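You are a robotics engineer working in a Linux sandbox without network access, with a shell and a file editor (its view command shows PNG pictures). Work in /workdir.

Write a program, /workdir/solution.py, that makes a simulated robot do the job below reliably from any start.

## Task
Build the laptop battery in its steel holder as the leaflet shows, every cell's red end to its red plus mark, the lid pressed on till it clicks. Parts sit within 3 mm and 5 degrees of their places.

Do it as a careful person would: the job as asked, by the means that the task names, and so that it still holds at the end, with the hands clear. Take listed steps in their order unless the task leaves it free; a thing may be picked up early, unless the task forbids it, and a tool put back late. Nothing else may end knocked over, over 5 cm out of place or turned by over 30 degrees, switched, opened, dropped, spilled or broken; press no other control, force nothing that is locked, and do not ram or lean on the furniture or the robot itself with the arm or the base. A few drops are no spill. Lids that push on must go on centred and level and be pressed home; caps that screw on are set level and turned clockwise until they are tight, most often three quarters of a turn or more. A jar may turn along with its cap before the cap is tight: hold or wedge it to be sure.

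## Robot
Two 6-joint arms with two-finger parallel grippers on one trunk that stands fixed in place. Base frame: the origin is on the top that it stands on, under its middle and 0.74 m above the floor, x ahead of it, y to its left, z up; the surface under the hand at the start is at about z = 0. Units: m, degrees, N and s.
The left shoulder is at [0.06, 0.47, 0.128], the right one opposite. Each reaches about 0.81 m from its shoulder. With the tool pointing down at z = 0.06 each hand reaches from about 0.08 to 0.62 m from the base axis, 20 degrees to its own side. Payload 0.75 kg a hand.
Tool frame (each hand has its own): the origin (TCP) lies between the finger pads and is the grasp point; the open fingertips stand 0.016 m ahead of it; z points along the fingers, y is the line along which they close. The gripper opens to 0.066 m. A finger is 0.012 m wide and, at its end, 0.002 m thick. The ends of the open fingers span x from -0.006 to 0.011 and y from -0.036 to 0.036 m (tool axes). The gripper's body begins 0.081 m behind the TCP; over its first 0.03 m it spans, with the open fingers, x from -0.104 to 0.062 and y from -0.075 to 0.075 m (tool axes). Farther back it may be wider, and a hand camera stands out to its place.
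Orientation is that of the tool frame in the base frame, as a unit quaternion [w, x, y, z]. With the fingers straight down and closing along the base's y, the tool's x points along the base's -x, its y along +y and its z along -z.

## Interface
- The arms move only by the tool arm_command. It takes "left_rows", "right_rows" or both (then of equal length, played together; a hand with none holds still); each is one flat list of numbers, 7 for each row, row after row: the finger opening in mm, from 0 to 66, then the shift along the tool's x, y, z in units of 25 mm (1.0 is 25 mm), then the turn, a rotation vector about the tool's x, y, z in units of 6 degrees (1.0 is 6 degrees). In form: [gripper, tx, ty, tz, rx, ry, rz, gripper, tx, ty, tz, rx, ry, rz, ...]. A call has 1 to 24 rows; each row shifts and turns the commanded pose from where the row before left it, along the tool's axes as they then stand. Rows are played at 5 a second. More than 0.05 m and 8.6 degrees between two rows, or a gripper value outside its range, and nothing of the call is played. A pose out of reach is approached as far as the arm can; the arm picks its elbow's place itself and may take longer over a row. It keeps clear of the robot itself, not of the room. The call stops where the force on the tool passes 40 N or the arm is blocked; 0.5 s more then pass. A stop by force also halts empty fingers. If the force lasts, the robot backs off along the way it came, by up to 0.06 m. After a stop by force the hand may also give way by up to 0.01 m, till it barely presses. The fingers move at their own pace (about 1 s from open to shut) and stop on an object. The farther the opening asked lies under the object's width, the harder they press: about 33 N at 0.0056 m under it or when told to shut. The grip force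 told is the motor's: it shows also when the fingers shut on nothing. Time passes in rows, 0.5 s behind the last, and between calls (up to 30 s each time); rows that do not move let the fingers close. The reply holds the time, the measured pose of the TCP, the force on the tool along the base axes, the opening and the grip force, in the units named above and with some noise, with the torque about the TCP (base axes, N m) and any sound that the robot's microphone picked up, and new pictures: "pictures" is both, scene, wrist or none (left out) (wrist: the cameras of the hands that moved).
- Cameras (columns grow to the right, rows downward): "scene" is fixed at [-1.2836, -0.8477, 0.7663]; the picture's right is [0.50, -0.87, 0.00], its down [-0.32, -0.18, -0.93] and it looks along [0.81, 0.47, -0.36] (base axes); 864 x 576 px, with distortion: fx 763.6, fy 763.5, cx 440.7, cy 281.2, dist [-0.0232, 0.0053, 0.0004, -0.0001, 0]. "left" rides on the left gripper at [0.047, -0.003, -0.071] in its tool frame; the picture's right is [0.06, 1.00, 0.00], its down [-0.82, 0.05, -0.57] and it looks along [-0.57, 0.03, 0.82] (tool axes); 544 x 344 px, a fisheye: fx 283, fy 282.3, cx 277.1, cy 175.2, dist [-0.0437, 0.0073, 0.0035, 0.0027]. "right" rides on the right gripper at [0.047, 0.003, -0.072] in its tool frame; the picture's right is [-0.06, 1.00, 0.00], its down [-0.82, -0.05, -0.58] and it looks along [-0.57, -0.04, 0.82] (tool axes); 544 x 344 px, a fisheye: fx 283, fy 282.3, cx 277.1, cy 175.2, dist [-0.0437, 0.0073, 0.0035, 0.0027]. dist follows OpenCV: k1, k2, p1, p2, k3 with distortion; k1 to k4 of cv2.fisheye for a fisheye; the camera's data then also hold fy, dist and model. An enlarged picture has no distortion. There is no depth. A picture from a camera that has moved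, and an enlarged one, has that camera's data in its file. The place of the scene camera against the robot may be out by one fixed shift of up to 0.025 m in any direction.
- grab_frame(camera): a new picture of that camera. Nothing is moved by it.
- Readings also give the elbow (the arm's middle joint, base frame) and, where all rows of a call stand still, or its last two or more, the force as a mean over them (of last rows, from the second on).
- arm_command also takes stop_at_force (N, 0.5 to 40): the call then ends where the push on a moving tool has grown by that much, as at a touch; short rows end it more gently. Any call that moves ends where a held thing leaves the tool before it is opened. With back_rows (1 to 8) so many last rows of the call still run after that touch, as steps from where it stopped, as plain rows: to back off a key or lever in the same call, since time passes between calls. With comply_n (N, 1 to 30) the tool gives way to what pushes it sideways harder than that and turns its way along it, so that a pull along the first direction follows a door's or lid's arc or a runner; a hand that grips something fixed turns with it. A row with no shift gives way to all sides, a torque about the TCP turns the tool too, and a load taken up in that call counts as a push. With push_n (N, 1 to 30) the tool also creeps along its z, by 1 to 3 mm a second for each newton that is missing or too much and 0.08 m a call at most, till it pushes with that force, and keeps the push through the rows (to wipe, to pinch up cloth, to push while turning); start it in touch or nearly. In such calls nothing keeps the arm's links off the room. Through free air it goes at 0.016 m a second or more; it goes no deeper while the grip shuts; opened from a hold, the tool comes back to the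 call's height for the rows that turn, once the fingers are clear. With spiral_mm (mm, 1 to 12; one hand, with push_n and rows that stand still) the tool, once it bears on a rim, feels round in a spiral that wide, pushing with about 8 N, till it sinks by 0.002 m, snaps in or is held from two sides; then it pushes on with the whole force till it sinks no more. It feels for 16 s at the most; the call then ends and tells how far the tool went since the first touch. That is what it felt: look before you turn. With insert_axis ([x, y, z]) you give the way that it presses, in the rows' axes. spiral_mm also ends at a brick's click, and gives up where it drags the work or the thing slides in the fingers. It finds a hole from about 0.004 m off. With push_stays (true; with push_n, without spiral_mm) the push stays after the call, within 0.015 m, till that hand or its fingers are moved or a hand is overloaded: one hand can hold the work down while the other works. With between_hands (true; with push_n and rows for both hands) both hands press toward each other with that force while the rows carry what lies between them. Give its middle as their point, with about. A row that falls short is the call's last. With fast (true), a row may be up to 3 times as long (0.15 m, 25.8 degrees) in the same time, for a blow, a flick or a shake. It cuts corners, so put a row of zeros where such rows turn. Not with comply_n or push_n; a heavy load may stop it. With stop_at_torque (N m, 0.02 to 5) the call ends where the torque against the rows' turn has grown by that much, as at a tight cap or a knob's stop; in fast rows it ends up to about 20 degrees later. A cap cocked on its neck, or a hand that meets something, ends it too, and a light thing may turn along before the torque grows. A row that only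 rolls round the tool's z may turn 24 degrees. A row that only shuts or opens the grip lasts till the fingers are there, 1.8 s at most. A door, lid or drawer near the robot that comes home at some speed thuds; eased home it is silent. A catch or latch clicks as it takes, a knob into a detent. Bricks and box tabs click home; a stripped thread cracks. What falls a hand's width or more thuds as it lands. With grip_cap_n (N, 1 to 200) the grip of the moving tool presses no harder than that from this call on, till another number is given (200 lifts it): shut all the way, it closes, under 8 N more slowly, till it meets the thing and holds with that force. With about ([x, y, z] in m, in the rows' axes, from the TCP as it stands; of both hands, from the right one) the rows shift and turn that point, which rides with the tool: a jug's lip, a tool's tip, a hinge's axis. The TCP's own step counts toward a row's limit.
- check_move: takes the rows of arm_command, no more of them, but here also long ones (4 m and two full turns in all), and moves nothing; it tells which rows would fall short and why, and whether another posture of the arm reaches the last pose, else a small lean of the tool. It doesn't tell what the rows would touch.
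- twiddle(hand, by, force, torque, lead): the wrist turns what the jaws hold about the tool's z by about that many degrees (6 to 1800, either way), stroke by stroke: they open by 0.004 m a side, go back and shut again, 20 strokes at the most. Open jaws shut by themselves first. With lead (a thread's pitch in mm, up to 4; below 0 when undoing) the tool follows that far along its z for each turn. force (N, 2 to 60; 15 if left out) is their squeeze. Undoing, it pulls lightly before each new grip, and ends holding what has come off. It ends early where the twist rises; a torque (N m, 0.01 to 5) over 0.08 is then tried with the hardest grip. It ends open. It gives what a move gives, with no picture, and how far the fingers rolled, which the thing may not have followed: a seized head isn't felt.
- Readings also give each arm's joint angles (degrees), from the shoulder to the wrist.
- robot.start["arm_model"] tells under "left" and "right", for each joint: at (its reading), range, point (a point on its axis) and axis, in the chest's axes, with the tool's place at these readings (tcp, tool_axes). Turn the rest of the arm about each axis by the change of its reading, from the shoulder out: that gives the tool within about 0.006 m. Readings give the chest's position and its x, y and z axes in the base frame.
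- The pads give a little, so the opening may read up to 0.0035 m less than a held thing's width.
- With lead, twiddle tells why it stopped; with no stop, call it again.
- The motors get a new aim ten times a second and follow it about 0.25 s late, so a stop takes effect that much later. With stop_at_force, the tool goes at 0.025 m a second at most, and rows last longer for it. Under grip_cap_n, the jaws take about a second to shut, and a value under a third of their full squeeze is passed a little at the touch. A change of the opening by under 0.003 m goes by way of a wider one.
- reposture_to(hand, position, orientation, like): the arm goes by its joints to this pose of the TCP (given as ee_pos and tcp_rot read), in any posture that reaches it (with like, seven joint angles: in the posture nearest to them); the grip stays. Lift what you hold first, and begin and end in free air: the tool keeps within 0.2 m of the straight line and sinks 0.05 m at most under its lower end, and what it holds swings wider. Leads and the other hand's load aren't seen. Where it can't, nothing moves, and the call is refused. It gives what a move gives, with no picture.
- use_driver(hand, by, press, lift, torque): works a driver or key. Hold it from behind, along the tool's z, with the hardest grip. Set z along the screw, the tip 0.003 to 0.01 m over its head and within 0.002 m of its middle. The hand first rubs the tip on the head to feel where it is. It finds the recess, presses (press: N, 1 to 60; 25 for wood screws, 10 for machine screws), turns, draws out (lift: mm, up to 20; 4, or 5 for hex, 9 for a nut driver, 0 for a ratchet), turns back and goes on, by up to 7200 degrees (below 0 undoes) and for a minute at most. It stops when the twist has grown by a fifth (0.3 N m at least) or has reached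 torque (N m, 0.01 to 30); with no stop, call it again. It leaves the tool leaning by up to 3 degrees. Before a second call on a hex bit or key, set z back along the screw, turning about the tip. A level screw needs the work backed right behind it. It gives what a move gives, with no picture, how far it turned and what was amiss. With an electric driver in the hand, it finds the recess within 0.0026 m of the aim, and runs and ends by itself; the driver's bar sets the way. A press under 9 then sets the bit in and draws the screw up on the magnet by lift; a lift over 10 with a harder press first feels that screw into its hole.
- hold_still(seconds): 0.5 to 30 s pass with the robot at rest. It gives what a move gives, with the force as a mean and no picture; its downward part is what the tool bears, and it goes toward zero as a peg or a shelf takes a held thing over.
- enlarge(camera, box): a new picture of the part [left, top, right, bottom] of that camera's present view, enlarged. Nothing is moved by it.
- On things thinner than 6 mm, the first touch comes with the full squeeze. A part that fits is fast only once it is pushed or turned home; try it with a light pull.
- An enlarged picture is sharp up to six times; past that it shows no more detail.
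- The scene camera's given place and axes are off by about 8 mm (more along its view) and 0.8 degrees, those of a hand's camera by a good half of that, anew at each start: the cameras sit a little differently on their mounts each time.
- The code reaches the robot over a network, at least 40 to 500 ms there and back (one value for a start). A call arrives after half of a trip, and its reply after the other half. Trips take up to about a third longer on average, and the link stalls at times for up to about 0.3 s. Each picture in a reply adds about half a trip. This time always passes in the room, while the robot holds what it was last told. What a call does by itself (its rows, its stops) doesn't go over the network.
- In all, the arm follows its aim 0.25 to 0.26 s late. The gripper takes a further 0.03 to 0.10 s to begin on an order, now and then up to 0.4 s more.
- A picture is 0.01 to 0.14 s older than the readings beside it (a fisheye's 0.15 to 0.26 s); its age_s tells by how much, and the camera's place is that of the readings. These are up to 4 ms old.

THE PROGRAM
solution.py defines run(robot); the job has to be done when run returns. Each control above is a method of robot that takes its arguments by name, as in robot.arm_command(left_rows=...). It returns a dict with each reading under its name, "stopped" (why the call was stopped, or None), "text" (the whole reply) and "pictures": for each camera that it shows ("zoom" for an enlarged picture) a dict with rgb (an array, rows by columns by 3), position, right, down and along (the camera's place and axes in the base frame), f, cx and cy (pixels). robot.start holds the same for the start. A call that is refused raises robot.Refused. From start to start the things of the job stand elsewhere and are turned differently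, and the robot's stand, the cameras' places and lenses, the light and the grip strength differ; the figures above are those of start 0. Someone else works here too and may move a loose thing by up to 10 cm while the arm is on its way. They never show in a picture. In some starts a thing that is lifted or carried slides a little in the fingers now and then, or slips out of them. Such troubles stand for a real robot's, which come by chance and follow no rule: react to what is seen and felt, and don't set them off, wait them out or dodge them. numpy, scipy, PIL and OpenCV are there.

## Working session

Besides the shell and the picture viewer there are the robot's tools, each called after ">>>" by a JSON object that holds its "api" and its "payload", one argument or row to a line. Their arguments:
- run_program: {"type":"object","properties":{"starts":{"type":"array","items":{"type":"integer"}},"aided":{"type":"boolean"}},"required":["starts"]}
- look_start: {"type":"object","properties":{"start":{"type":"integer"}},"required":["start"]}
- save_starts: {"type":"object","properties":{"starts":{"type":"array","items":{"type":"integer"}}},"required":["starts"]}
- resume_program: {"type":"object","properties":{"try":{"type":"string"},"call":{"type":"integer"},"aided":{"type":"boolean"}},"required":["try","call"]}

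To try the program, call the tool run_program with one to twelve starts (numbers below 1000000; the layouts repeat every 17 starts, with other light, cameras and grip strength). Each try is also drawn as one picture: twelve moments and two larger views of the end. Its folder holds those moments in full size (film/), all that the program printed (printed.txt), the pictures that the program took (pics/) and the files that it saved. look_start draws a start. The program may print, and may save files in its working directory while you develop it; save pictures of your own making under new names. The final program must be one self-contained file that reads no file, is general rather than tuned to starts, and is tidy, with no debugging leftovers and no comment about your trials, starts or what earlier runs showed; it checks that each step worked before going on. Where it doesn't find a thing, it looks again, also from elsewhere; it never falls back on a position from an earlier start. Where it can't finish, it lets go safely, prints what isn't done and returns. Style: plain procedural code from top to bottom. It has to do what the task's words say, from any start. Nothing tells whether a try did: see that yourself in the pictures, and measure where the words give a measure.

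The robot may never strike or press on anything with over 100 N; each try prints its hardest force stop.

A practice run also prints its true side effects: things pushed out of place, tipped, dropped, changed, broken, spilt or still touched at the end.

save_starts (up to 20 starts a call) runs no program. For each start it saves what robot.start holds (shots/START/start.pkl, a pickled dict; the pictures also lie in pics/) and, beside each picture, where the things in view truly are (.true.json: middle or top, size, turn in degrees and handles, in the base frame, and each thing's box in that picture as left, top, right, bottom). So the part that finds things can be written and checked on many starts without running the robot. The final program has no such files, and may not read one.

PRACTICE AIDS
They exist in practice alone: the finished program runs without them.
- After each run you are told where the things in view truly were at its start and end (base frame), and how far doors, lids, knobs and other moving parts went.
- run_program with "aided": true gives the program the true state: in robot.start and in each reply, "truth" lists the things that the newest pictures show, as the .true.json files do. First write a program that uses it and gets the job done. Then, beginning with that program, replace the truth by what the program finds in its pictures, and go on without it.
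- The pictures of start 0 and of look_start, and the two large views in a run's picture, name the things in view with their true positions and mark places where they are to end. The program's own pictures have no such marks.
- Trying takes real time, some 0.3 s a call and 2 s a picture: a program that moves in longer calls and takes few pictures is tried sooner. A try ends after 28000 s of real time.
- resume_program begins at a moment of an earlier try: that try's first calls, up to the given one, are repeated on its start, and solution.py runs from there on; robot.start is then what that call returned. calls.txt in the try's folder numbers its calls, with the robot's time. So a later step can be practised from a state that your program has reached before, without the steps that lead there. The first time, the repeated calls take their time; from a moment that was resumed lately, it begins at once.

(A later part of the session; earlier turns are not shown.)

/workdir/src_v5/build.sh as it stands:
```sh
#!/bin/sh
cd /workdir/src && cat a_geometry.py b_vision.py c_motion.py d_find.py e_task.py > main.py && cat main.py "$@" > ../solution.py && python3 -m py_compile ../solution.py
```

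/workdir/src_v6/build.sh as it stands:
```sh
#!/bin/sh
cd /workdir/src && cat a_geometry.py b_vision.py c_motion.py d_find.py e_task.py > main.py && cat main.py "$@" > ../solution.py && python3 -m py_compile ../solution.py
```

```bash
cd /workdir; ls; cat src/build.sh 2>/dev/null || cat build.sh; wc -l solution.py src/*.py
```

```text
__pycache__
dev
mont.py
pics
runs
shots
solution.py
src
src_v1
src_v2
src_v3
src_v4
src_v5
src_v6
src_v7
src_v8
src_v9
start0
tools_layout.py
#!/bin/sh
cd /workdir/src && cat a_geometry.py b_vision.py c_motion.py d_find.py e_task.py f_fallen.py g_job.py > main.py
if [ $# -eq 0 ]; then grep -v "  # dev$" main.py > ../solution.py; else cat main.py "$@" > ../solution.py; fi
python3 -m py_compile ../solution.py
  1640 solution.py
    19 src/_state.py
   181 src/a_geometry.py
    10 src/au.py
     5 src/au2.py
    12 src/au3.py
   215 src/b_vision.py
    81 src/ba.py
    31 src/ba2.py
    13 src/bp.py
    16 src/bt.py
    16 src/bt2.py
   221 src/c_motion.py
     8 src/cm.py
    15 src/cs.py
   207 src/d_find.py
     7 src/dg.py
    36 src/dims.py
     9 src/dr.py
     9 src/e1.py
    28 src/e10.py
    24 src/e11.py
    39 src/e12.py
    23 src/e13.py
     2 src/e14.py
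    32 src/e15.py
    39 src/e16.py
     9 src/e17.py
    21 src/e18.py
    32 src/e19.py
     9 src/e2.py
     9 src/e3.py
    29 src/e4.py
    25 src/e5.py
    26 src/e6.py
    25 src/e7.py
    23 src/e8.py
     9 src/e9.py
   312 src/e_task.py
     5 src/ed.py
    21 src/ex.py
   161 src/f_fallen.py
    12 src/ff.py
     7 src/fh.py
    17 src/fm.py
    17 src/fm2.py
    19 src/fs.py
   266 src/g_job.py
     9 src/gl.py
     9 src/hl.py
    14 src/hp.py
    19 src/hs.py
     8 src/ht.py
    14 src/jt.py
    15 src/lay.py
    15 src/ld.py
    11 src/lf.py
     9 src/lr.py
    15 src/lt.py
     8 src/lt2.py
    15 src/lt3.py
     9 src/lt4.py
  1563 src/main.py
    34 src/mk.py
    14 src/ms.py
    21 src/mv.py
    16 src/nd.py
     6 src/nv.py
     8 src/pl.py
     8 src/pt.py
    24 src/pv.py
    26 src/pv2.py
    44 src/q.py
     8 src/raw.py
     6 src/rc.py
    10 src/rp.py
     1 src/seed.py
    17 src/sl.py
    17 src/sm.py
    15 src/st.py
    24 src/t1.py
     8 src/t10.py
    15 src/t11.py
    18 src/t12.py
    18 src/t13.py
    10 src/t2.py
     9 src/t3.py
    13 src/t4.py
    14 src/t5.py
    17 src/t6.py
    17 src/t7.py
    18 src/t8.py
    33 src/t9.py
    30 src/t9b.py
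     9 src/tl.py
     8 src/tr.py
    61 src/v.py
    77 src/z_dev.py
  6399 total
```

>>> {"api": "run_program", "payload": {
  "starts": [96,97,98,99,100,101,102,103,104,105,106,107],
  "aided": true
}}

```text
start 96: the program ran to its end; ended at 2285 s after 1540 calls; force stops 0; side effects: none; picture: runs/049_start96/film.png
truly, at the start (base frame, m): steel battery holder middle [0.143, 0.021, 0.009], turned -101.0 degrees; lower battery shell middle [-0.023, -0.292, 0.006], turned -93.0 degrees; contact plate middle [0.2, -0.211, 0.014], turned -88.0 degrees; contact plate middle [0.201, -0.251, 0.014], turned -88.0 degrees; protection board middle [0.208, -0.339, 0.013], turned -88.0 degrees; lithium cell middle [0.037, 0.333, 0.014], turned 3.0 degrees; lithium cell middle [0.04, 0.283, 0.014], turned -177.0 degrees; lithium cell middle [0.042, 0.234, 0.014], turned 3.0 degrees; lithium cell middle [0.137, 0.339, 0.014], turned 3.0 degrees; lithium cell middle [0.14, 0.289, 0.014], turned 3.0 degrees; lithium cell middle [0.142, 0.239, 0.014], turned -177.0 degrees; battery lid middle [0.064, -0.242, 0.007], turned -91.0 degrees; slotted parts rack middle [0.203, -0.299, 0.007], turned -88.0 degrees; cell rack middle [0.09, 0.286, 0.004], turned -87.0 degrees; leaflet middle [0.42, 0.025, 0.133], turned -69.0 degrees
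truly, at the end (base frame, m): steel battery holder middle [0.143, 0.021, 0.009], turned -101.0 degrees; lower battery shell middle [0.143, 0.022, 0.018], turned -101.0 degrees; contact plate middle [0.145, 0.058, 0.022], turned -101.0 degrees; contact plate middle [0.131, -0.013, 0.022], turned -101.0 degrees; protection board middle [0.164, 0.018, 0.022], turned -101.0 degrees; lithium cell middle [0.141, 0.096, 0.023], turned -101.0 degrees; lithium cell middle [0.113, -0.045, 0.023], turned -101.0 degrees; lithium cell middle [0.149, 0.021, 0.023], turned -101.0 degrees; lithium cell middle [0.127, 0.025, 0.023], turned -101.0 degrees; lithium cell middle [0.162, 0.091, 0.023], turned -101.0 degrees; lithium cell middle [0.135, -0.05, 0.023], turned -101.0 degrees; battery lid middle [0.143, 0.022, 0.028], turned -101.0 degrees; slotted parts rack middle [0.201, -0.303, 0.007], turned -87.0 degrees; cell rack middle [0.089, 0.264, 0.004], turned -85.0 degrees; leaflet middle [0.42, 0.025, 0.133], turned -69.0 degrees

start 97: the program ran to its end; ended at 2365 s after 1739 calls; force stops 0; side effects: none; picture: runs/049_start97/film.png
truly, at the start (base frame, m): steel battery holder middle [0.142, 0.012, 0.009], turned -103.0 degrees; lower battery shell middle [0.009, -0.286, 0.006], turned -86.0 degrees; contact plate middle [0.213, -0.211, 0.014], turned -75.0 degrees; contact plate middle [0.223, -0.25, 0.014], turned -75.0 degrees; protection board middle [0.248, -0.334, 0.013], turned -75.0 degrees; lithium cell middle [0.084, 0.298, 0.014], turned 14.0 degrees; lithium cell middle [0.095, 0.249, 0.014], turned -166.0 degrees; lithium cell middle [0.107, 0.201, 0.014], turned 14.0 degrees; lithium cell middle [0.181, 0.321, 0.014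], turned 14.0 degrees; lithium cell middle [0.193, 0.273, 0.014], turned 14.0 degrees; lithium cell middle [0.204, 0.224, 0.014], turned -166.0 degrees; battery lid middle [0.09, -0.288, 0.007], turned -91.0 degrees; leaflet middle [0.411, 0.056, 0.133], turned -83.0 degrees; cell rack middle [0.144, 0.261, 0.004], turned -76.0 degrees; slotted parts rack middle [0.235, -0.296, 0.007], turned -75.0 degrees
truly, at the end (base frame, m): steel battery holder middle [0.142, 0.012, 0.009], turned -103.0 degrees; lower battery shell middle [0.142, 0.012, 0.018], turned -102.0 degrees; contact plate middle [0.146, 0.048, 0.022], turned -103.0 degrees; contact plate middle [0.13, -0.022, 0.022], turned -102.0 degrees; protection board middle [0.163, 0.007, 0.022], turned -102.0 degrees; lithium cell middle [0.142, 0.085, 0.023], turned -102.0 degrees; lithium cell middle [0.111, -0.055, 0.023], turned -102.0 degrees; lithium cell middle [0.148, 0.011, 0.023], turned -102.0 degrees; lithium cell middle [0.127, 0.016, 0.023], turned -102.0 degrees; lithium cell middle [0.163, 0.081, 0.023], turned -102.0 degrees; lithium cell middle [0.132, -0.06, 0.023], turned -102.0 degrees; battery lid middle [0.142, 0.012, 0.028], turned -102.0 degrees; slotted parts rack middle [0.231, -0.301, 0.007], turned -75.0 degrees; cell rack middle [0.144, 0.262, 0.004], turned -77.0 degrees; leaflet middle [0.411, 0.056, 0.133], turned -83.0 degrees

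start 98: the program ran to its end; ended at 1149 s after 835 calls; force stops 0; side effects: none; picture: runs/049_start98/film.png
truly, at the start (base frame, m): steel battery holder middle [0.149, 0.019, 0.009], turned -102.0 degrees; lower battery shell middle [-0.009, -0.232, 0.006], turned -80.0 degrees; contact plate middle [0.192, -0.215, 0.014], turned -86.0 degrees; contact plate middle [0.195, -0.255, 0.014], turned -86.0 degrees; protection board middle [0.204, -0.343, 0.013], turned -86.0 degrees; lithium cell middle [0.063, 0.334, 0.014], turned -6.0 degrees; lithium cell middle [0.058, 0.284, 0.014], turned 174.0 degrees; lithium cell middle [0.053, 0.234, 0.014], turned -6.0 degrees; lithium cell middle [0.163, 0.323, 0.014], turned -6.0 degrees; lithium cell middle [0.157, 0.273, 0.014], turned -6.0 degrees; lithium cell middle [0.152, 0.223, 0.014], turned 174.0 degrees; battery lid middle [0.091, -0.295, 0.007], turned -89.0 degrees; cell rack middle [0.108, 0.279, 0.004], turned -96.0 degrees; slotted parts rack middle [0.199, -0.303, 0.007], turned -86.0 degrees; leaflet middle [0.415, -0.047, 0.133], turned -72.0 degrees
truly, at the end (base frame, m): steel battery holder middle [0.149, 0.019, 0.009], turned -102.0 degrees; lower battery shell middle [0.149, 0.019, 0.018], turned -102.0 degrees; contact plate middle [0.152, 0.055, 0.022], turned -103.0 degrees; contact plate middle [0.137, -0.015, 0.022], turned -102.0 degrees; protection board middle [0.17, 0.014, 0.022], turned -102.0 degrees; lithium cell middle [0.149, 0.092, 0.023], turned -102.0 degrees; lithium cell middle [0.118, -0.048, 0.023], turned -102.0 degrees; lithium cell middle [0.155, 0.017, 0.023], turned -102.0 degrees; lithium cell middle [0.134, 0.022, 0.023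], turned -102.0 degrees; lithium cell middle [0.17, 0.088, 0.023], turned -102.0 degrees; lithium cell middle [0.139, -0.053, 0.023], turned -102.0 degrees; battery lid middle [0.149, 0.019, 0.028], turned -102.0 degrees; slotted parts rack middle [0.195, -0.308, 0.007], turned -86.0 degrees; cell rack middle [0.105, 0.256, 0.004], turned -90.0 degrees; leaflet middle [0.415, -0.047, 0.133], turned -72.0 degrees

start 99: the program ran to its end; ended at 1369 s after 1101 calls; force stops 0; side effects: none; picture: runs/049_start99/film.png
truly, at the start (base frame, m): steel battery holder middle [0.15, -0.002, 0.009], turned -70.0 degrees; lower battery shell middle [0.005, -0.265, 0.006], turned -98.0 degrees; contact plate middle [0.187, -0.217, 0.014], turned -77.0 degrees; contact plate middle [0.196, -0.256, 0.014], turned -77.0 degrees; protection board middle [0.217, -0.342, 0.013], turned -77.0 degrees; lithium cell middle [0.012, 0.296, 0.014], turned 6.0 degrees; lithium cell middle [0.018, 0.246, 0.014], turned -174.0 degrees; lithium cell middle [0.023, 0.196, 0.014], turned 6.0 degrees; lithium cell middle [0.112, 0.306, 0.014], turned 6.0 degrees; lithium cell middle [0.117, 0.256, 0.014], turned 6.0 degrees; lithium cell middle [0.122, 0.207, 0.014], turned -174.0 degrees; battery lid middle [0.103, -0.281, 0.007], turned -93.0 degrees; leaflet middle [0.41, 0.028, 0.133], turned -91.0 degrees; slotted parts rack middle [0.206, -0.303, 0.007], turned -77.0 degrees; cell rack middle [0.067, 0.251, 0.004], turned -84.0 degrees
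truly, at the end (base frame, m): steel battery holder middle [0.15, -0.002, 0.009], turned -70.0 degrees; lower battery shell middle [0.149, -0.003, 0.018], turned -69.0 degrees; contact plate middle [0.133, 0.029, 0.022], turned -70.0 degrees; contact plate middle [0.158, -0.038, 0.022], turned -69.0 degrees; protection board middle [0.17, 0.004, 0.022], turned -69.0 degrees; lithium cell middle [0.135, -0.009, 0.023], turned -69.0 degrees; lithium cell middle [0.13, 0.067, 0.023], turned -69.0 degrees; lithium cell middle [0.18, -0.068, 0.023], turned -69.0 degrees; lithium cell middle [0.109, 0.059, 0.023], turned -69.0 degrees; lithium cell middle [0.16, -0.076, 0.023], turned -69.0 degrees; lithium cell middle [0.155, -0.001, 0.023], turned -69.0 degrees; battery lid middle [0.149, -0.003, 0.028], turned -69.0 degrees; slotted parts rack middle [0.203, -0.307, 0.007], turned -77.0 degrees; cell rack middle [0.067, 0.252, 0.004], turned -84.0 degrees; leaflet middle [0.41, 0.028, 0.133], turned -91.0 degrees

start 100: the program ran to its end; ended at 1227 s after 932 calls; force stops 0; side effects: none; picture: runs/049_start100/film.png
truly, at the start (base frame, m): steel battery holder middle [0.157, 0.024, 0.009], turned -72.0 degrees; lower battery shell middle [-0.018, -0.26, 0.006], turned -87.0 degrees; contact plate middle [0.227, -0.19, 0.014], turned -94.0 degrees; contact plate middle [0.224, -0.23, 0.014], turned -94.0 degrees; protection board middle [0.221, -0.318, 0.013], turned -94.0 degrees; lithium cell middle [-0.011, 0.311, 0.014], turned 6.0 degrees; lithium cell middle [-0.006, 0.261, 0.014], turned -174.0 degrees; lithium cell middle [-0.001, 0.211, 0.014], turned 6.0 degrees; lithium cell middle [0.088, 0.32, 0.014], turned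 6.0 degrees; lithium cell middle [0.093, 0.271, 0.014], turned 6.0 degrees; lithium cell middle [0.098, 0.221, 0.014], turned -174.0 degrees; battery lid middle [0.094, -0.241, 0.007], turned -85.0 degrees; slotted parts rack middle [0.221, -0.278, 0.007], turned -94.0 degrees; leaflet middle [0.407, -0.066, 0.133], turned -83.0 degrees; cell rack middle [0.043, 0.266, 0.004], turned -84.0 degrees
truly, at the end (base frame, m): steel battery holder middle [0.157, 0.024, 0.009], turned -72.0 degrees; lower battery shell middle [0.157, 0.024, 0.018], turned -72.0 degrees; contact plate middle [0.142, 0.057, 0.022], turned -73.0 degrees; contact plate middle [0.164, -0.012, 0.022], turned -72.0 degrees; protection board middle [0.178, 0.031, 0.022], turned -72.0 degrees; lithium cell middle [0.142, 0.019, 0.023], turned -72.0 degrees; lithium cell middle [0.141, 0.094, 0.023], turned -72.0 degrees; lithium cell middle [0.185, -0.043, 0.023], turned -72.0 degrees; lithium cell middle [0.12, 0.088, 0.023], turned -72.0 degrees; lithium cell middle [0.164, -0.049, 0.023], turned -72.0 degrees; lithium cell middle [0.163, 0.026, 0.023], turned -72.0 degrees; battery lid middle [0.157, 0.024, 0.028], turned -72.0 degrees; slotted parts rack middle [0.217, -0.285, 0.007], turned -94.0 degrees; cell rack middle [0.043, 0.266, 0.004], turned -84.0 degrees; leaflet middle [0.407, -0.066, 0.133], turned -83.0 degrees

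start 101: the program ran to its end; ended at 1278 s after 958 calls; force stops 0; side effects: none; picture: runs/049_start101/film.png
truly, at the start (base frame, m): steel battery holder middle [0.158, 0.019, 0.009], turned -114.0 degrees; lower battery shell middle [-0.019, -0.267, 0.006], turned -84.0 degrees; contact plate middle [0.217, -0.218, 0.014], turned -93.0 degrees; contact plate middle [0.214, -0.258, 0.014], turned -93.0 degrees; protection board middle [0.212, -0.346, 0.013], turned -93.0 degrees; lithium cell middle [0.078, 0.326, 0.014], turned -13.0 degrees; lithium cell middle [0.067, 0.278, 0.014], turned 167.0 degrees; lithium cell middle [0.055, 0.229, 0.014], turned -13.0 degrees; lithium cell middle [0.176, 0.304, 0.014], turned -13.0 degrees; lithium cell middle [0.164, 0.255, 0.014], turned -13.0 degrees; lithium cell middle [0.153, 0.206, 0.014], turned 167.0 degrees; battery lid middle [0.101, -0.27, 0.007], turned -106.0 degrees; leaflet middle [0.44, -0.013, 0.133], turned -95.0 degrees; cell rack middle [0.115, 0.266, 0.004], turned -103.0 degrees; slotted parts rack middle [0.211, -0.306, 0.007], turned -93.0 degrees
truly, at the end (base frame, m): steel battery holder middle [0.158, 0.019, 0.009], turned -114.0 degrees; lower battery shell middle [0.158, 0.02, 0.018], turned -114.0 degrees; contact plate middle [0.168, 0.055, 0.022], turned -114.0 degrees; contact plate middle [0.139, -0.011, 0.022], turned -114.0 degrees; protection board middle [0.178, 0.011, 0.022], turned -114.0 degrees; lithium cell middle [0.172, 0.091, 0.023], turned -114.0 degrees; lithium cell middle [0.143, 0.027, 0.023], turned -114.0 degrees; lithium cell middle [0.163, 0.018, 0.023], turned -114.0 degrees; lithium cell middle [0.114, -0.04, 0.023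], turned -114.0 degrees; lithium cell middle [0.193, 0.082, 0.023], turned -114.0 degrees; lithium cell middle [0.134, -0.048, 0.023], turned -114.0 degrees; battery lid middle [0.158, 0.02, 0.028], turned -114.0 degrees; slotted parts rack middle [0.209, -0.311, 0.007], turned -93.0 degrees; cell rack middle [0.113, 0.251, 0.004], turned -99.0 degrees; leaflet middle [0.44, -0.013, 0.133], turned -95.0 degrees

start 102: the program ran to its end; ended at 1575 s after 1282 calls; force stops 0; side effects: none; picture: runs/049_start102/film.png
truly, at the start (base frame, m): steel battery holder middle [0.151, 0.02, 0.009], turned -74.0 degrees; lower battery shell middle [-0.009, -0.273, 0.006], turned -90.0 degrees; contact plate middle [0.189, -0.157, 0.014], turned -95.0 degrees; contact plate middle [0.186, -0.197, 0.014], turned -95.0 degrees; protection board middle [0.181, -0.285, 0.013], turned -95.0 degrees; lithium cell middle [0.052, 0.328, 0.014], turned -8.0 degrees; lithium cell middle [0.045, 0.279, 0.014], turned 172.0 degrees; lithium cell middle [0.038, 0.229, 0.014], turned -8.0 degrees; lithium cell middle [0.151, 0.315, 0.014], turned -8.0 degrees; lithium cell middle [0.144, 0.265, 0.014], turned -8.0 degrees; lithium cell middle [0.138, 0.216, 0.014], turned 172.0 degrees; battery lid middle [0.076, -0.241, 0.007], turned -86.0 degrees; leaflet middle [0.415, -0.091, 0.133], turned -102.0 degrees; slotted parts rack middle [0.182, -0.244, 0.007], turned -95.0 degrees; cell rack middle [0.095, 0.272, 0.004], turned -98.0 degrees
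truly, at the end (base frame, m): steel battery holder middle [0.151, 0.02, 0.009], turned -74.0 degrees; lower battery shell middle [0.151, 0.021, 0.018], turned -74.0 degrees; contact plate middle [0.137, 0.054, 0.022], turned -74.0 degrees; contact plate middle [0.157, -0.015, 0.022], turned -73.0 degrees; protection board middle [0.173, 0.027, 0.022], turned -74.0 degrees; lithium cell middle [0.116, 0.085, 0.023], turned -73.0 degrees; lithium cell middle [0.156, -0.053, 0.023], turned -74.0 degrees; lithium cell middle [0.157, 0.023, 0.023], turned -74.0 degrees; lithium cell middle [0.136, 0.017, 0.023], turned -74.0 degrees; lithium cell middle [0.137, 0.092, 0.023], turned -74.0 degrees; lithium cell middle [0.178, -0.046, 0.023], turned -74.0 degrees; battery lid middle [0.151, 0.021, 0.028], turned -74.0 degrees; slotted parts rack middle [0.18, -0.251, 0.007], turned -95.0 degrees; cell rack middle [0.092, 0.257, 0.004], turned -94.0 degrees; leaflet middle [0.415, -0.091, 0.133], turned -102.0 degrees

start 103: the program ran to its end; ended at 1487 s after 1082 calls; force stops 0; side effects: none; picture: runs/049_start103/film.png
truly, at the start (base frame, m): steel battery holder middle [0.178, -0.045, 0.009], turned 78.0 degrees; lower battery shell middle [0.251, 0.23, 0.006], turned 87.0 degrees; contact plate middle [0.004, 0.109, 0.014], turned 98.0 degrees; contact plate middle [-0.002, 0.149, 0.014], turned 98.0 degrees; protection board middle [-0.017, 0.235, 0.013], turned 98.0 degrees; lithium cell middle [0.199, -0.37, 0.014], turned 164.0 degrees; lithium cell middle [0.212, -0.322, 0.014], turned -16.0 degrees; lithium cell middle [0.226, -0.274, 0.014], turned 164.0 degrees; lithium cell middle [0.103, -0.343, 0.014], turned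 164.0 degrees; lithium cell middle [0.116, -0.295, 0.014], turned 164.0 degrees; lithium cell middle [0.13, -0.247, 0.014], turned -16.0 degrees; battery lid middle [0.165, 0.234, 0.007], turned 90.0 degrees; cell rack middle [0.164, -0.309, 0.004], turned 74.0 degrees
truly, at the end (base frame, m): steel battery holder middle [0.178, -0.045, 0.009], turned 78.0 degrees; lower battery shell middle [0.177, -0.044, 0.018], turned 78.0 degrees; contact plate middle [0.175, -0.082, 0.022], turned 78.0 degrees; contact plate middle [0.191, -0.023, 0.035], turned -11.0 degrees; protection board middle [0.156, -0.041, 0.022], turned 78.0 degrees; lithium cell middle [0.199, -0.37, 0.014], turned 164.0 degrees; lithium cell middle [0.212, -0.322, 0.014], turned -16.0 degrees; lithium cell middle [0.186, 0.027, 0.023], turned 78.0 degrees; lithium cell middle [0.103, -0.343, 0.014], turned 164.0 degrees; lithium cell middle [0.116, -0.295, 0.014], turned 164.0 degrees; lithium cell middle [0.17, -0.043, 0.026], turned 81.0 degrees; battery lid middle [0.165, 0.234, 0.007], turned 90.0 degrees; cell rack middle [0.164, -0.309, 0.004], turned 74.0 degrees; slotted parts rack middle [-0.009, 0.202, 0.007], turned 99.0 degrees

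start 104: the program ran to its end; ended at 1785 s after 1230 calls; force stops 0; side effects: none; picture: runs/049_start104/film.png
truly, at the start (base frame, m): steel battery holder middle [0.138, 0.007, 0.009], turned -99.0 degrees; lower battery shell middle [-0.004, -0.28, 0.006], turned -93.0 degrees; contact plate middle [0.185, -0.191, 0.014], turned -88.0 degrees; contact plate middle [0.187, -0.231, 0.014], turned -88.0 degrees; protection board middle [0.194, -0.319, 0.013], turned -88.0 degrees; lithium cell middle [0.091, 0.339, 0.014], turned -6.0 degrees; lithium cell middle [0.085, 0.289, 0.014], turned 174.0 degrees; lithium cell middle [0.08, 0.239, 0.014], turned -6.0 degrees; lithium cell middle [0.19, 0.328, 0.014], turned -6.0 degrees; lithium cell middle [0.185, 0.278, 0.014], turned -6.0 degrees; lithium cell middle [0.179, 0.229, 0.014], turned 174.0 degrees; battery lid middle [0.084, -0.274, 0.007], turned -89.0 degrees; leaflet middle [0.355, -0.066, 0.133], turned -87.0 degrees; cell rack middle [0.135, 0.284, 0.004], turned -96.0 degrees; slotted parts rack middle [0.189, -0.279, 0.007], turned -88.0 degrees
truly, at the end (base frame, m): steel battery holder middle [0.138, 0.007, 0.009], turned -99.0 degrees; lower battery shell middle [0.137, 0.008, 0.018], turned -99.0 degrees; contact plate middle [0.138, 0.044, 0.022], turned -99.0 degrees; contact plate middle [0.127, -0.027, 0.022], turned -99.0 degrees; protection board middle [0.159, 0.004, 0.022], turned -99.0 degrees; lithium cell middle [0.133, 0.081, 0.023], turned -99.0 degrees; lithium cell middle [0.122, 0.011, 0.023], turned -99.0 degrees; lithium cell middle [0.144, 0.007, 0.023], turned -99.0 degrees; lithium cell middle [0.11, -0.061, 0.023], turned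 -99.0 degrees; lithium cell middle [0.155, 0.077, 0.023], turned -99.0 degrees; lithium cell middle [0.132, -0.065, 0.023], turned -99.0 degrees; battery lid middle [0.137, 0.008, 0.028], turned -99.0 degrees; slotted parts rack middle [0.185, -0.286, 0.007], turned -88.0 degrees; cell rack middle [0.135, 0.262, 0.004], turned -90.0 degrees; leaflet middle [0.355, -0.066, 0.133], turned -87.0 degrees

start 105: the program ran to its end; ended at 1821 s after 1023 calls; force stops 0; side effects: none; picture: runs/049_start105/film.png
truly, at the start (base frame, m): steel battery holder middle [0.142, 0.008, 0.009], turned -76.0 degrees; lower battery shell middle [-0.023, -0.226, 0.006], turned -91.0 degrees; contact plate middle [0.217, -0.163, 0.014], turned -91.0 degrees; contact plate middle [0.217, -0.203, 0.014], turned -91.0 degrees; protection board middle [0.218, -0.291, 0.013], turned -91.0 degrees; lithium cell middle [0.085, 0.324, 0.014], turned -7.0 degrees; lithium cell middle [0.079, 0.274, 0.014], turned 173.0 degrees; lithium cell middle [0.074, 0.224, 0.014], turned -7.0 degrees; lithium cell middle [0.185, 0.312, 0.014], turned -7.0 degrees; lithium cell middle [0.179, 0.262, 0.014], turned -7.0 degrees; lithium cell middle [0.173, 0.213, 0.014], turned 173.0 degrees; battery lid middle [0.106, -0.284, 0.007], turned -96.0 degrees; leaflet middle [0.387, -0.05, 0.133], turned -85.0 degrees; cell rack middle [0.129, 0.268, 0.004], turned -97.0 degrees; slotted parts rack middle [0.216, -0.251, 0.007], turned -91.0 degrees
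truly, at the end (base frame, m): steel battery holder middle [0.142, 0.008, 0.009], turned -76.0 degrees; lower battery shell middle [0.142, 0.007, 0.018], turned -76.0 degrees; contact plate middle [0.128, 0.041, 0.022], turned -76.0 degrees; contact plate middle [0.146, -0.029, 0.022], turned -76.0 degrees; protection board middle [0.163, 0.012, 0.022], turned -76.0 degrees; lithium cell middle [0.109, 0.073, 0.023], turned -76.0 degrees; lithium cell middle [0.126, 0.004, 0.023], turned -76.0 degrees; lithium cell middle [0.148, 0.009, 0.023], turned -76.0 degrees; lithium cell middle [0.144, -0.066, 0.023], turned -76.0 degrees; lithium cell middle [0.13, 0.079, 0.023], turned -76.0 degrees; lithium cell middle [0.165, -0.061, 0.023], turned -76.0 degrees; battery lid middle [0.142, 0.007, 0.028], turned -76.0 degrees; slotted parts rack middle [0.212, -0.256, 0.007], turned -91.0 degrees; cell rack middle [0.128, 0.254, 0.004], turned -93.0 degrees; leaflet middle [0.387, -0.05, 0.133], turned -85.0 degrees

start 106: the program ran to its end; ended at 1277 s after 997 calls; force stops 0; side effects: none; picture: runs/049_start106/film.png
truly, at the start (base frame, m): steel battery holder middle [0.145, 0.018, 0.009], turned -74.0 degrees; lower battery shell middle [-0.003, -0.273, 0.006], turned -84.0 degrees; contact plate middle [0.208, -0.221, 0.014], turned -74.0 degrees; contact plate middle [0.219, -0.259, 0.014], turned -74.0 degrees; protection board middle [0.246, -0.343, 0.013], turned -74.0 degrees; lithium cell middle [0.104, 0.336, 0.014], turned -21.0 degrees; lithium cell middle [0.086, 0.289, 0.014], turned 159.0 degrees; lithium cell middle [0.068, 0.243, 0.014], turned -21.0 degrees; lithium cell middle [0.198, 0.3, 0.014], turned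 -21.0 degrees; lithium cell middle [0.18, 0.253, 0.014], turned -21.0 degrees; lithium cell middle [0.161, 0.206, 0.014], turned 159.0 degrees; battery lid middle [0.099, -0.29, 0.007], turned -90.0 degrees; leaflet middle [0.438, -0.034, 0.133], turned -99.0 degrees; slotted parts rack middle [0.232, -0.305, 0.007], turned -74.0 degrees; cell rack middle [0.133, 0.271, 0.004], turned -111.0 degrees
truly, at the end (base frame, m): steel battery holder middle [0.145, 0.018, 0.009], turned -74.0 degrees; lower battery shell middle [0.144, 0.017, 0.018], turned -74.0 degrees; contact plate middle [0.13, 0.051, 0.022], turned -74.0 degrees; contact plate middle [0.15, -0.018, 0.022], turned -74.0 degrees; protection board middle [0.165, 0.023, 0.022], turned -74.0 degrees; lithium cell middle [0.109, 0.082, 0.023], turned -74.0 degrees; lithium cell middle [0.129, 0.013, 0.023], turned -74.0 degrees; lithium cell middle [0.13, 0.088, 0.023], turned -74.0 degrees; lithium cell middle [0.149, -0.056, 0.023], turned -74.0 degrees; lithium cell middle [0.15, 0.019, 0.023], turned -74.0 degrees; lithium cell middle [0.169, -0.05, 0.023], turned -74.0 degrees; battery lid middle [0.144, 0.017, 0.028], turned -74.0 degrees; slotted parts rack middle [0.23, -0.309, 0.007], turned -74.0 degrees; cell rack middle [0.131, 0.26, 0.004], turned -108.0 degrees; leaflet middle [0.438, -0.034, 0.133], turned -99.0 degrees

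start 107: the program ran to its end; ended at 2043 s after 1485 calls; force stops 0; side effects: none; picture: runs/049_start107/film.png
truly, at the start (base frame, m): steel battery holder middle [0.129, 0.031, 0.009], turned -89.0 degrees; lower battery shell middle [0.002, -0.3, 0.006], turned -89.0 degrees; contact plate middle [0.225, -0.195, 0.014], turned -99.0 degrees; contact plate middle [0.218, -0.235, 0.014], turned -99.0 degrees; protection board middle [0.207, -0.322, 0.013], turned -99.0 degrees; lithium cell middle [0.002, 0.343, 0.014], turned 1.0 degrees; lithium cell middle [0.003, 0.293, 0.014], turned -179.0 degrees; lithium cell middle [0.004, 0.243, 0.014], turned 1.0 degrees; lithium cell middle [0.102, 0.345, 0.014], turned 1.0 degrees; lithium cell middle [0.103, 0.295, 0.014], turned 1.0 degrees; lithium cell middle [0.104, 0.245, 0.014], turned -179.0 degrees; battery lid middle [0.112, -0.256, 0.007], turned -89.0 degrees; leaflet middle [0.381, -0.01, 0.133], turned -87.0 degrees; slotted parts rack middle [0.211, -0.282, 0.007], turned -99.0 degrees; cell rack middle [0.053, 0.294, 0.004], turned -89.0 degrees
truly, at the end (base frame, m): steel battery holder middle [0.129, 0.031, 0.009], turned -89.0 degrees; lower battery shell middle [0.129, 0.031, 0.018], turned -89.0 degrees; contact plate middle [0.124, 0.066, 0.022], turned -88.0 degrees; contact plate middle [0.125, -0.006, 0.022], turned -89.0 degrees; protection board middle [0.151, 0.031, 0.022], turned -89.0 degrees; lithium cell middle [0.113, 0.03, 0.023], turned -88.0 degrees; lithium cell middle [0.133, 0.102, 0.023], turned -89.0 degrees; lithium cell middle [0.137, -0.041, 0.023], turned -89.0 degrees; lithium cell middle [0.111, 0.102, 0.023], turned -88.0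 degrees; lithium cell middle [0.115, -0.041, 0.023], turned -88.0 degrees; lithium cell middle [0.135, 0.03, 0.023], turned -89.0 degrees; battery lid middle [0.129, 0.031, 0.028], turned -89.0 degrees; slotted parts rack middle [0.207, -0.289, 0.007], turned -99.0 degrees; cell rack middle [0.053, 0.257, 0.004], turned -89.0 degrees; leaflet middle [0.381, -0.01, 0.133], turned -87.0 degrees
```

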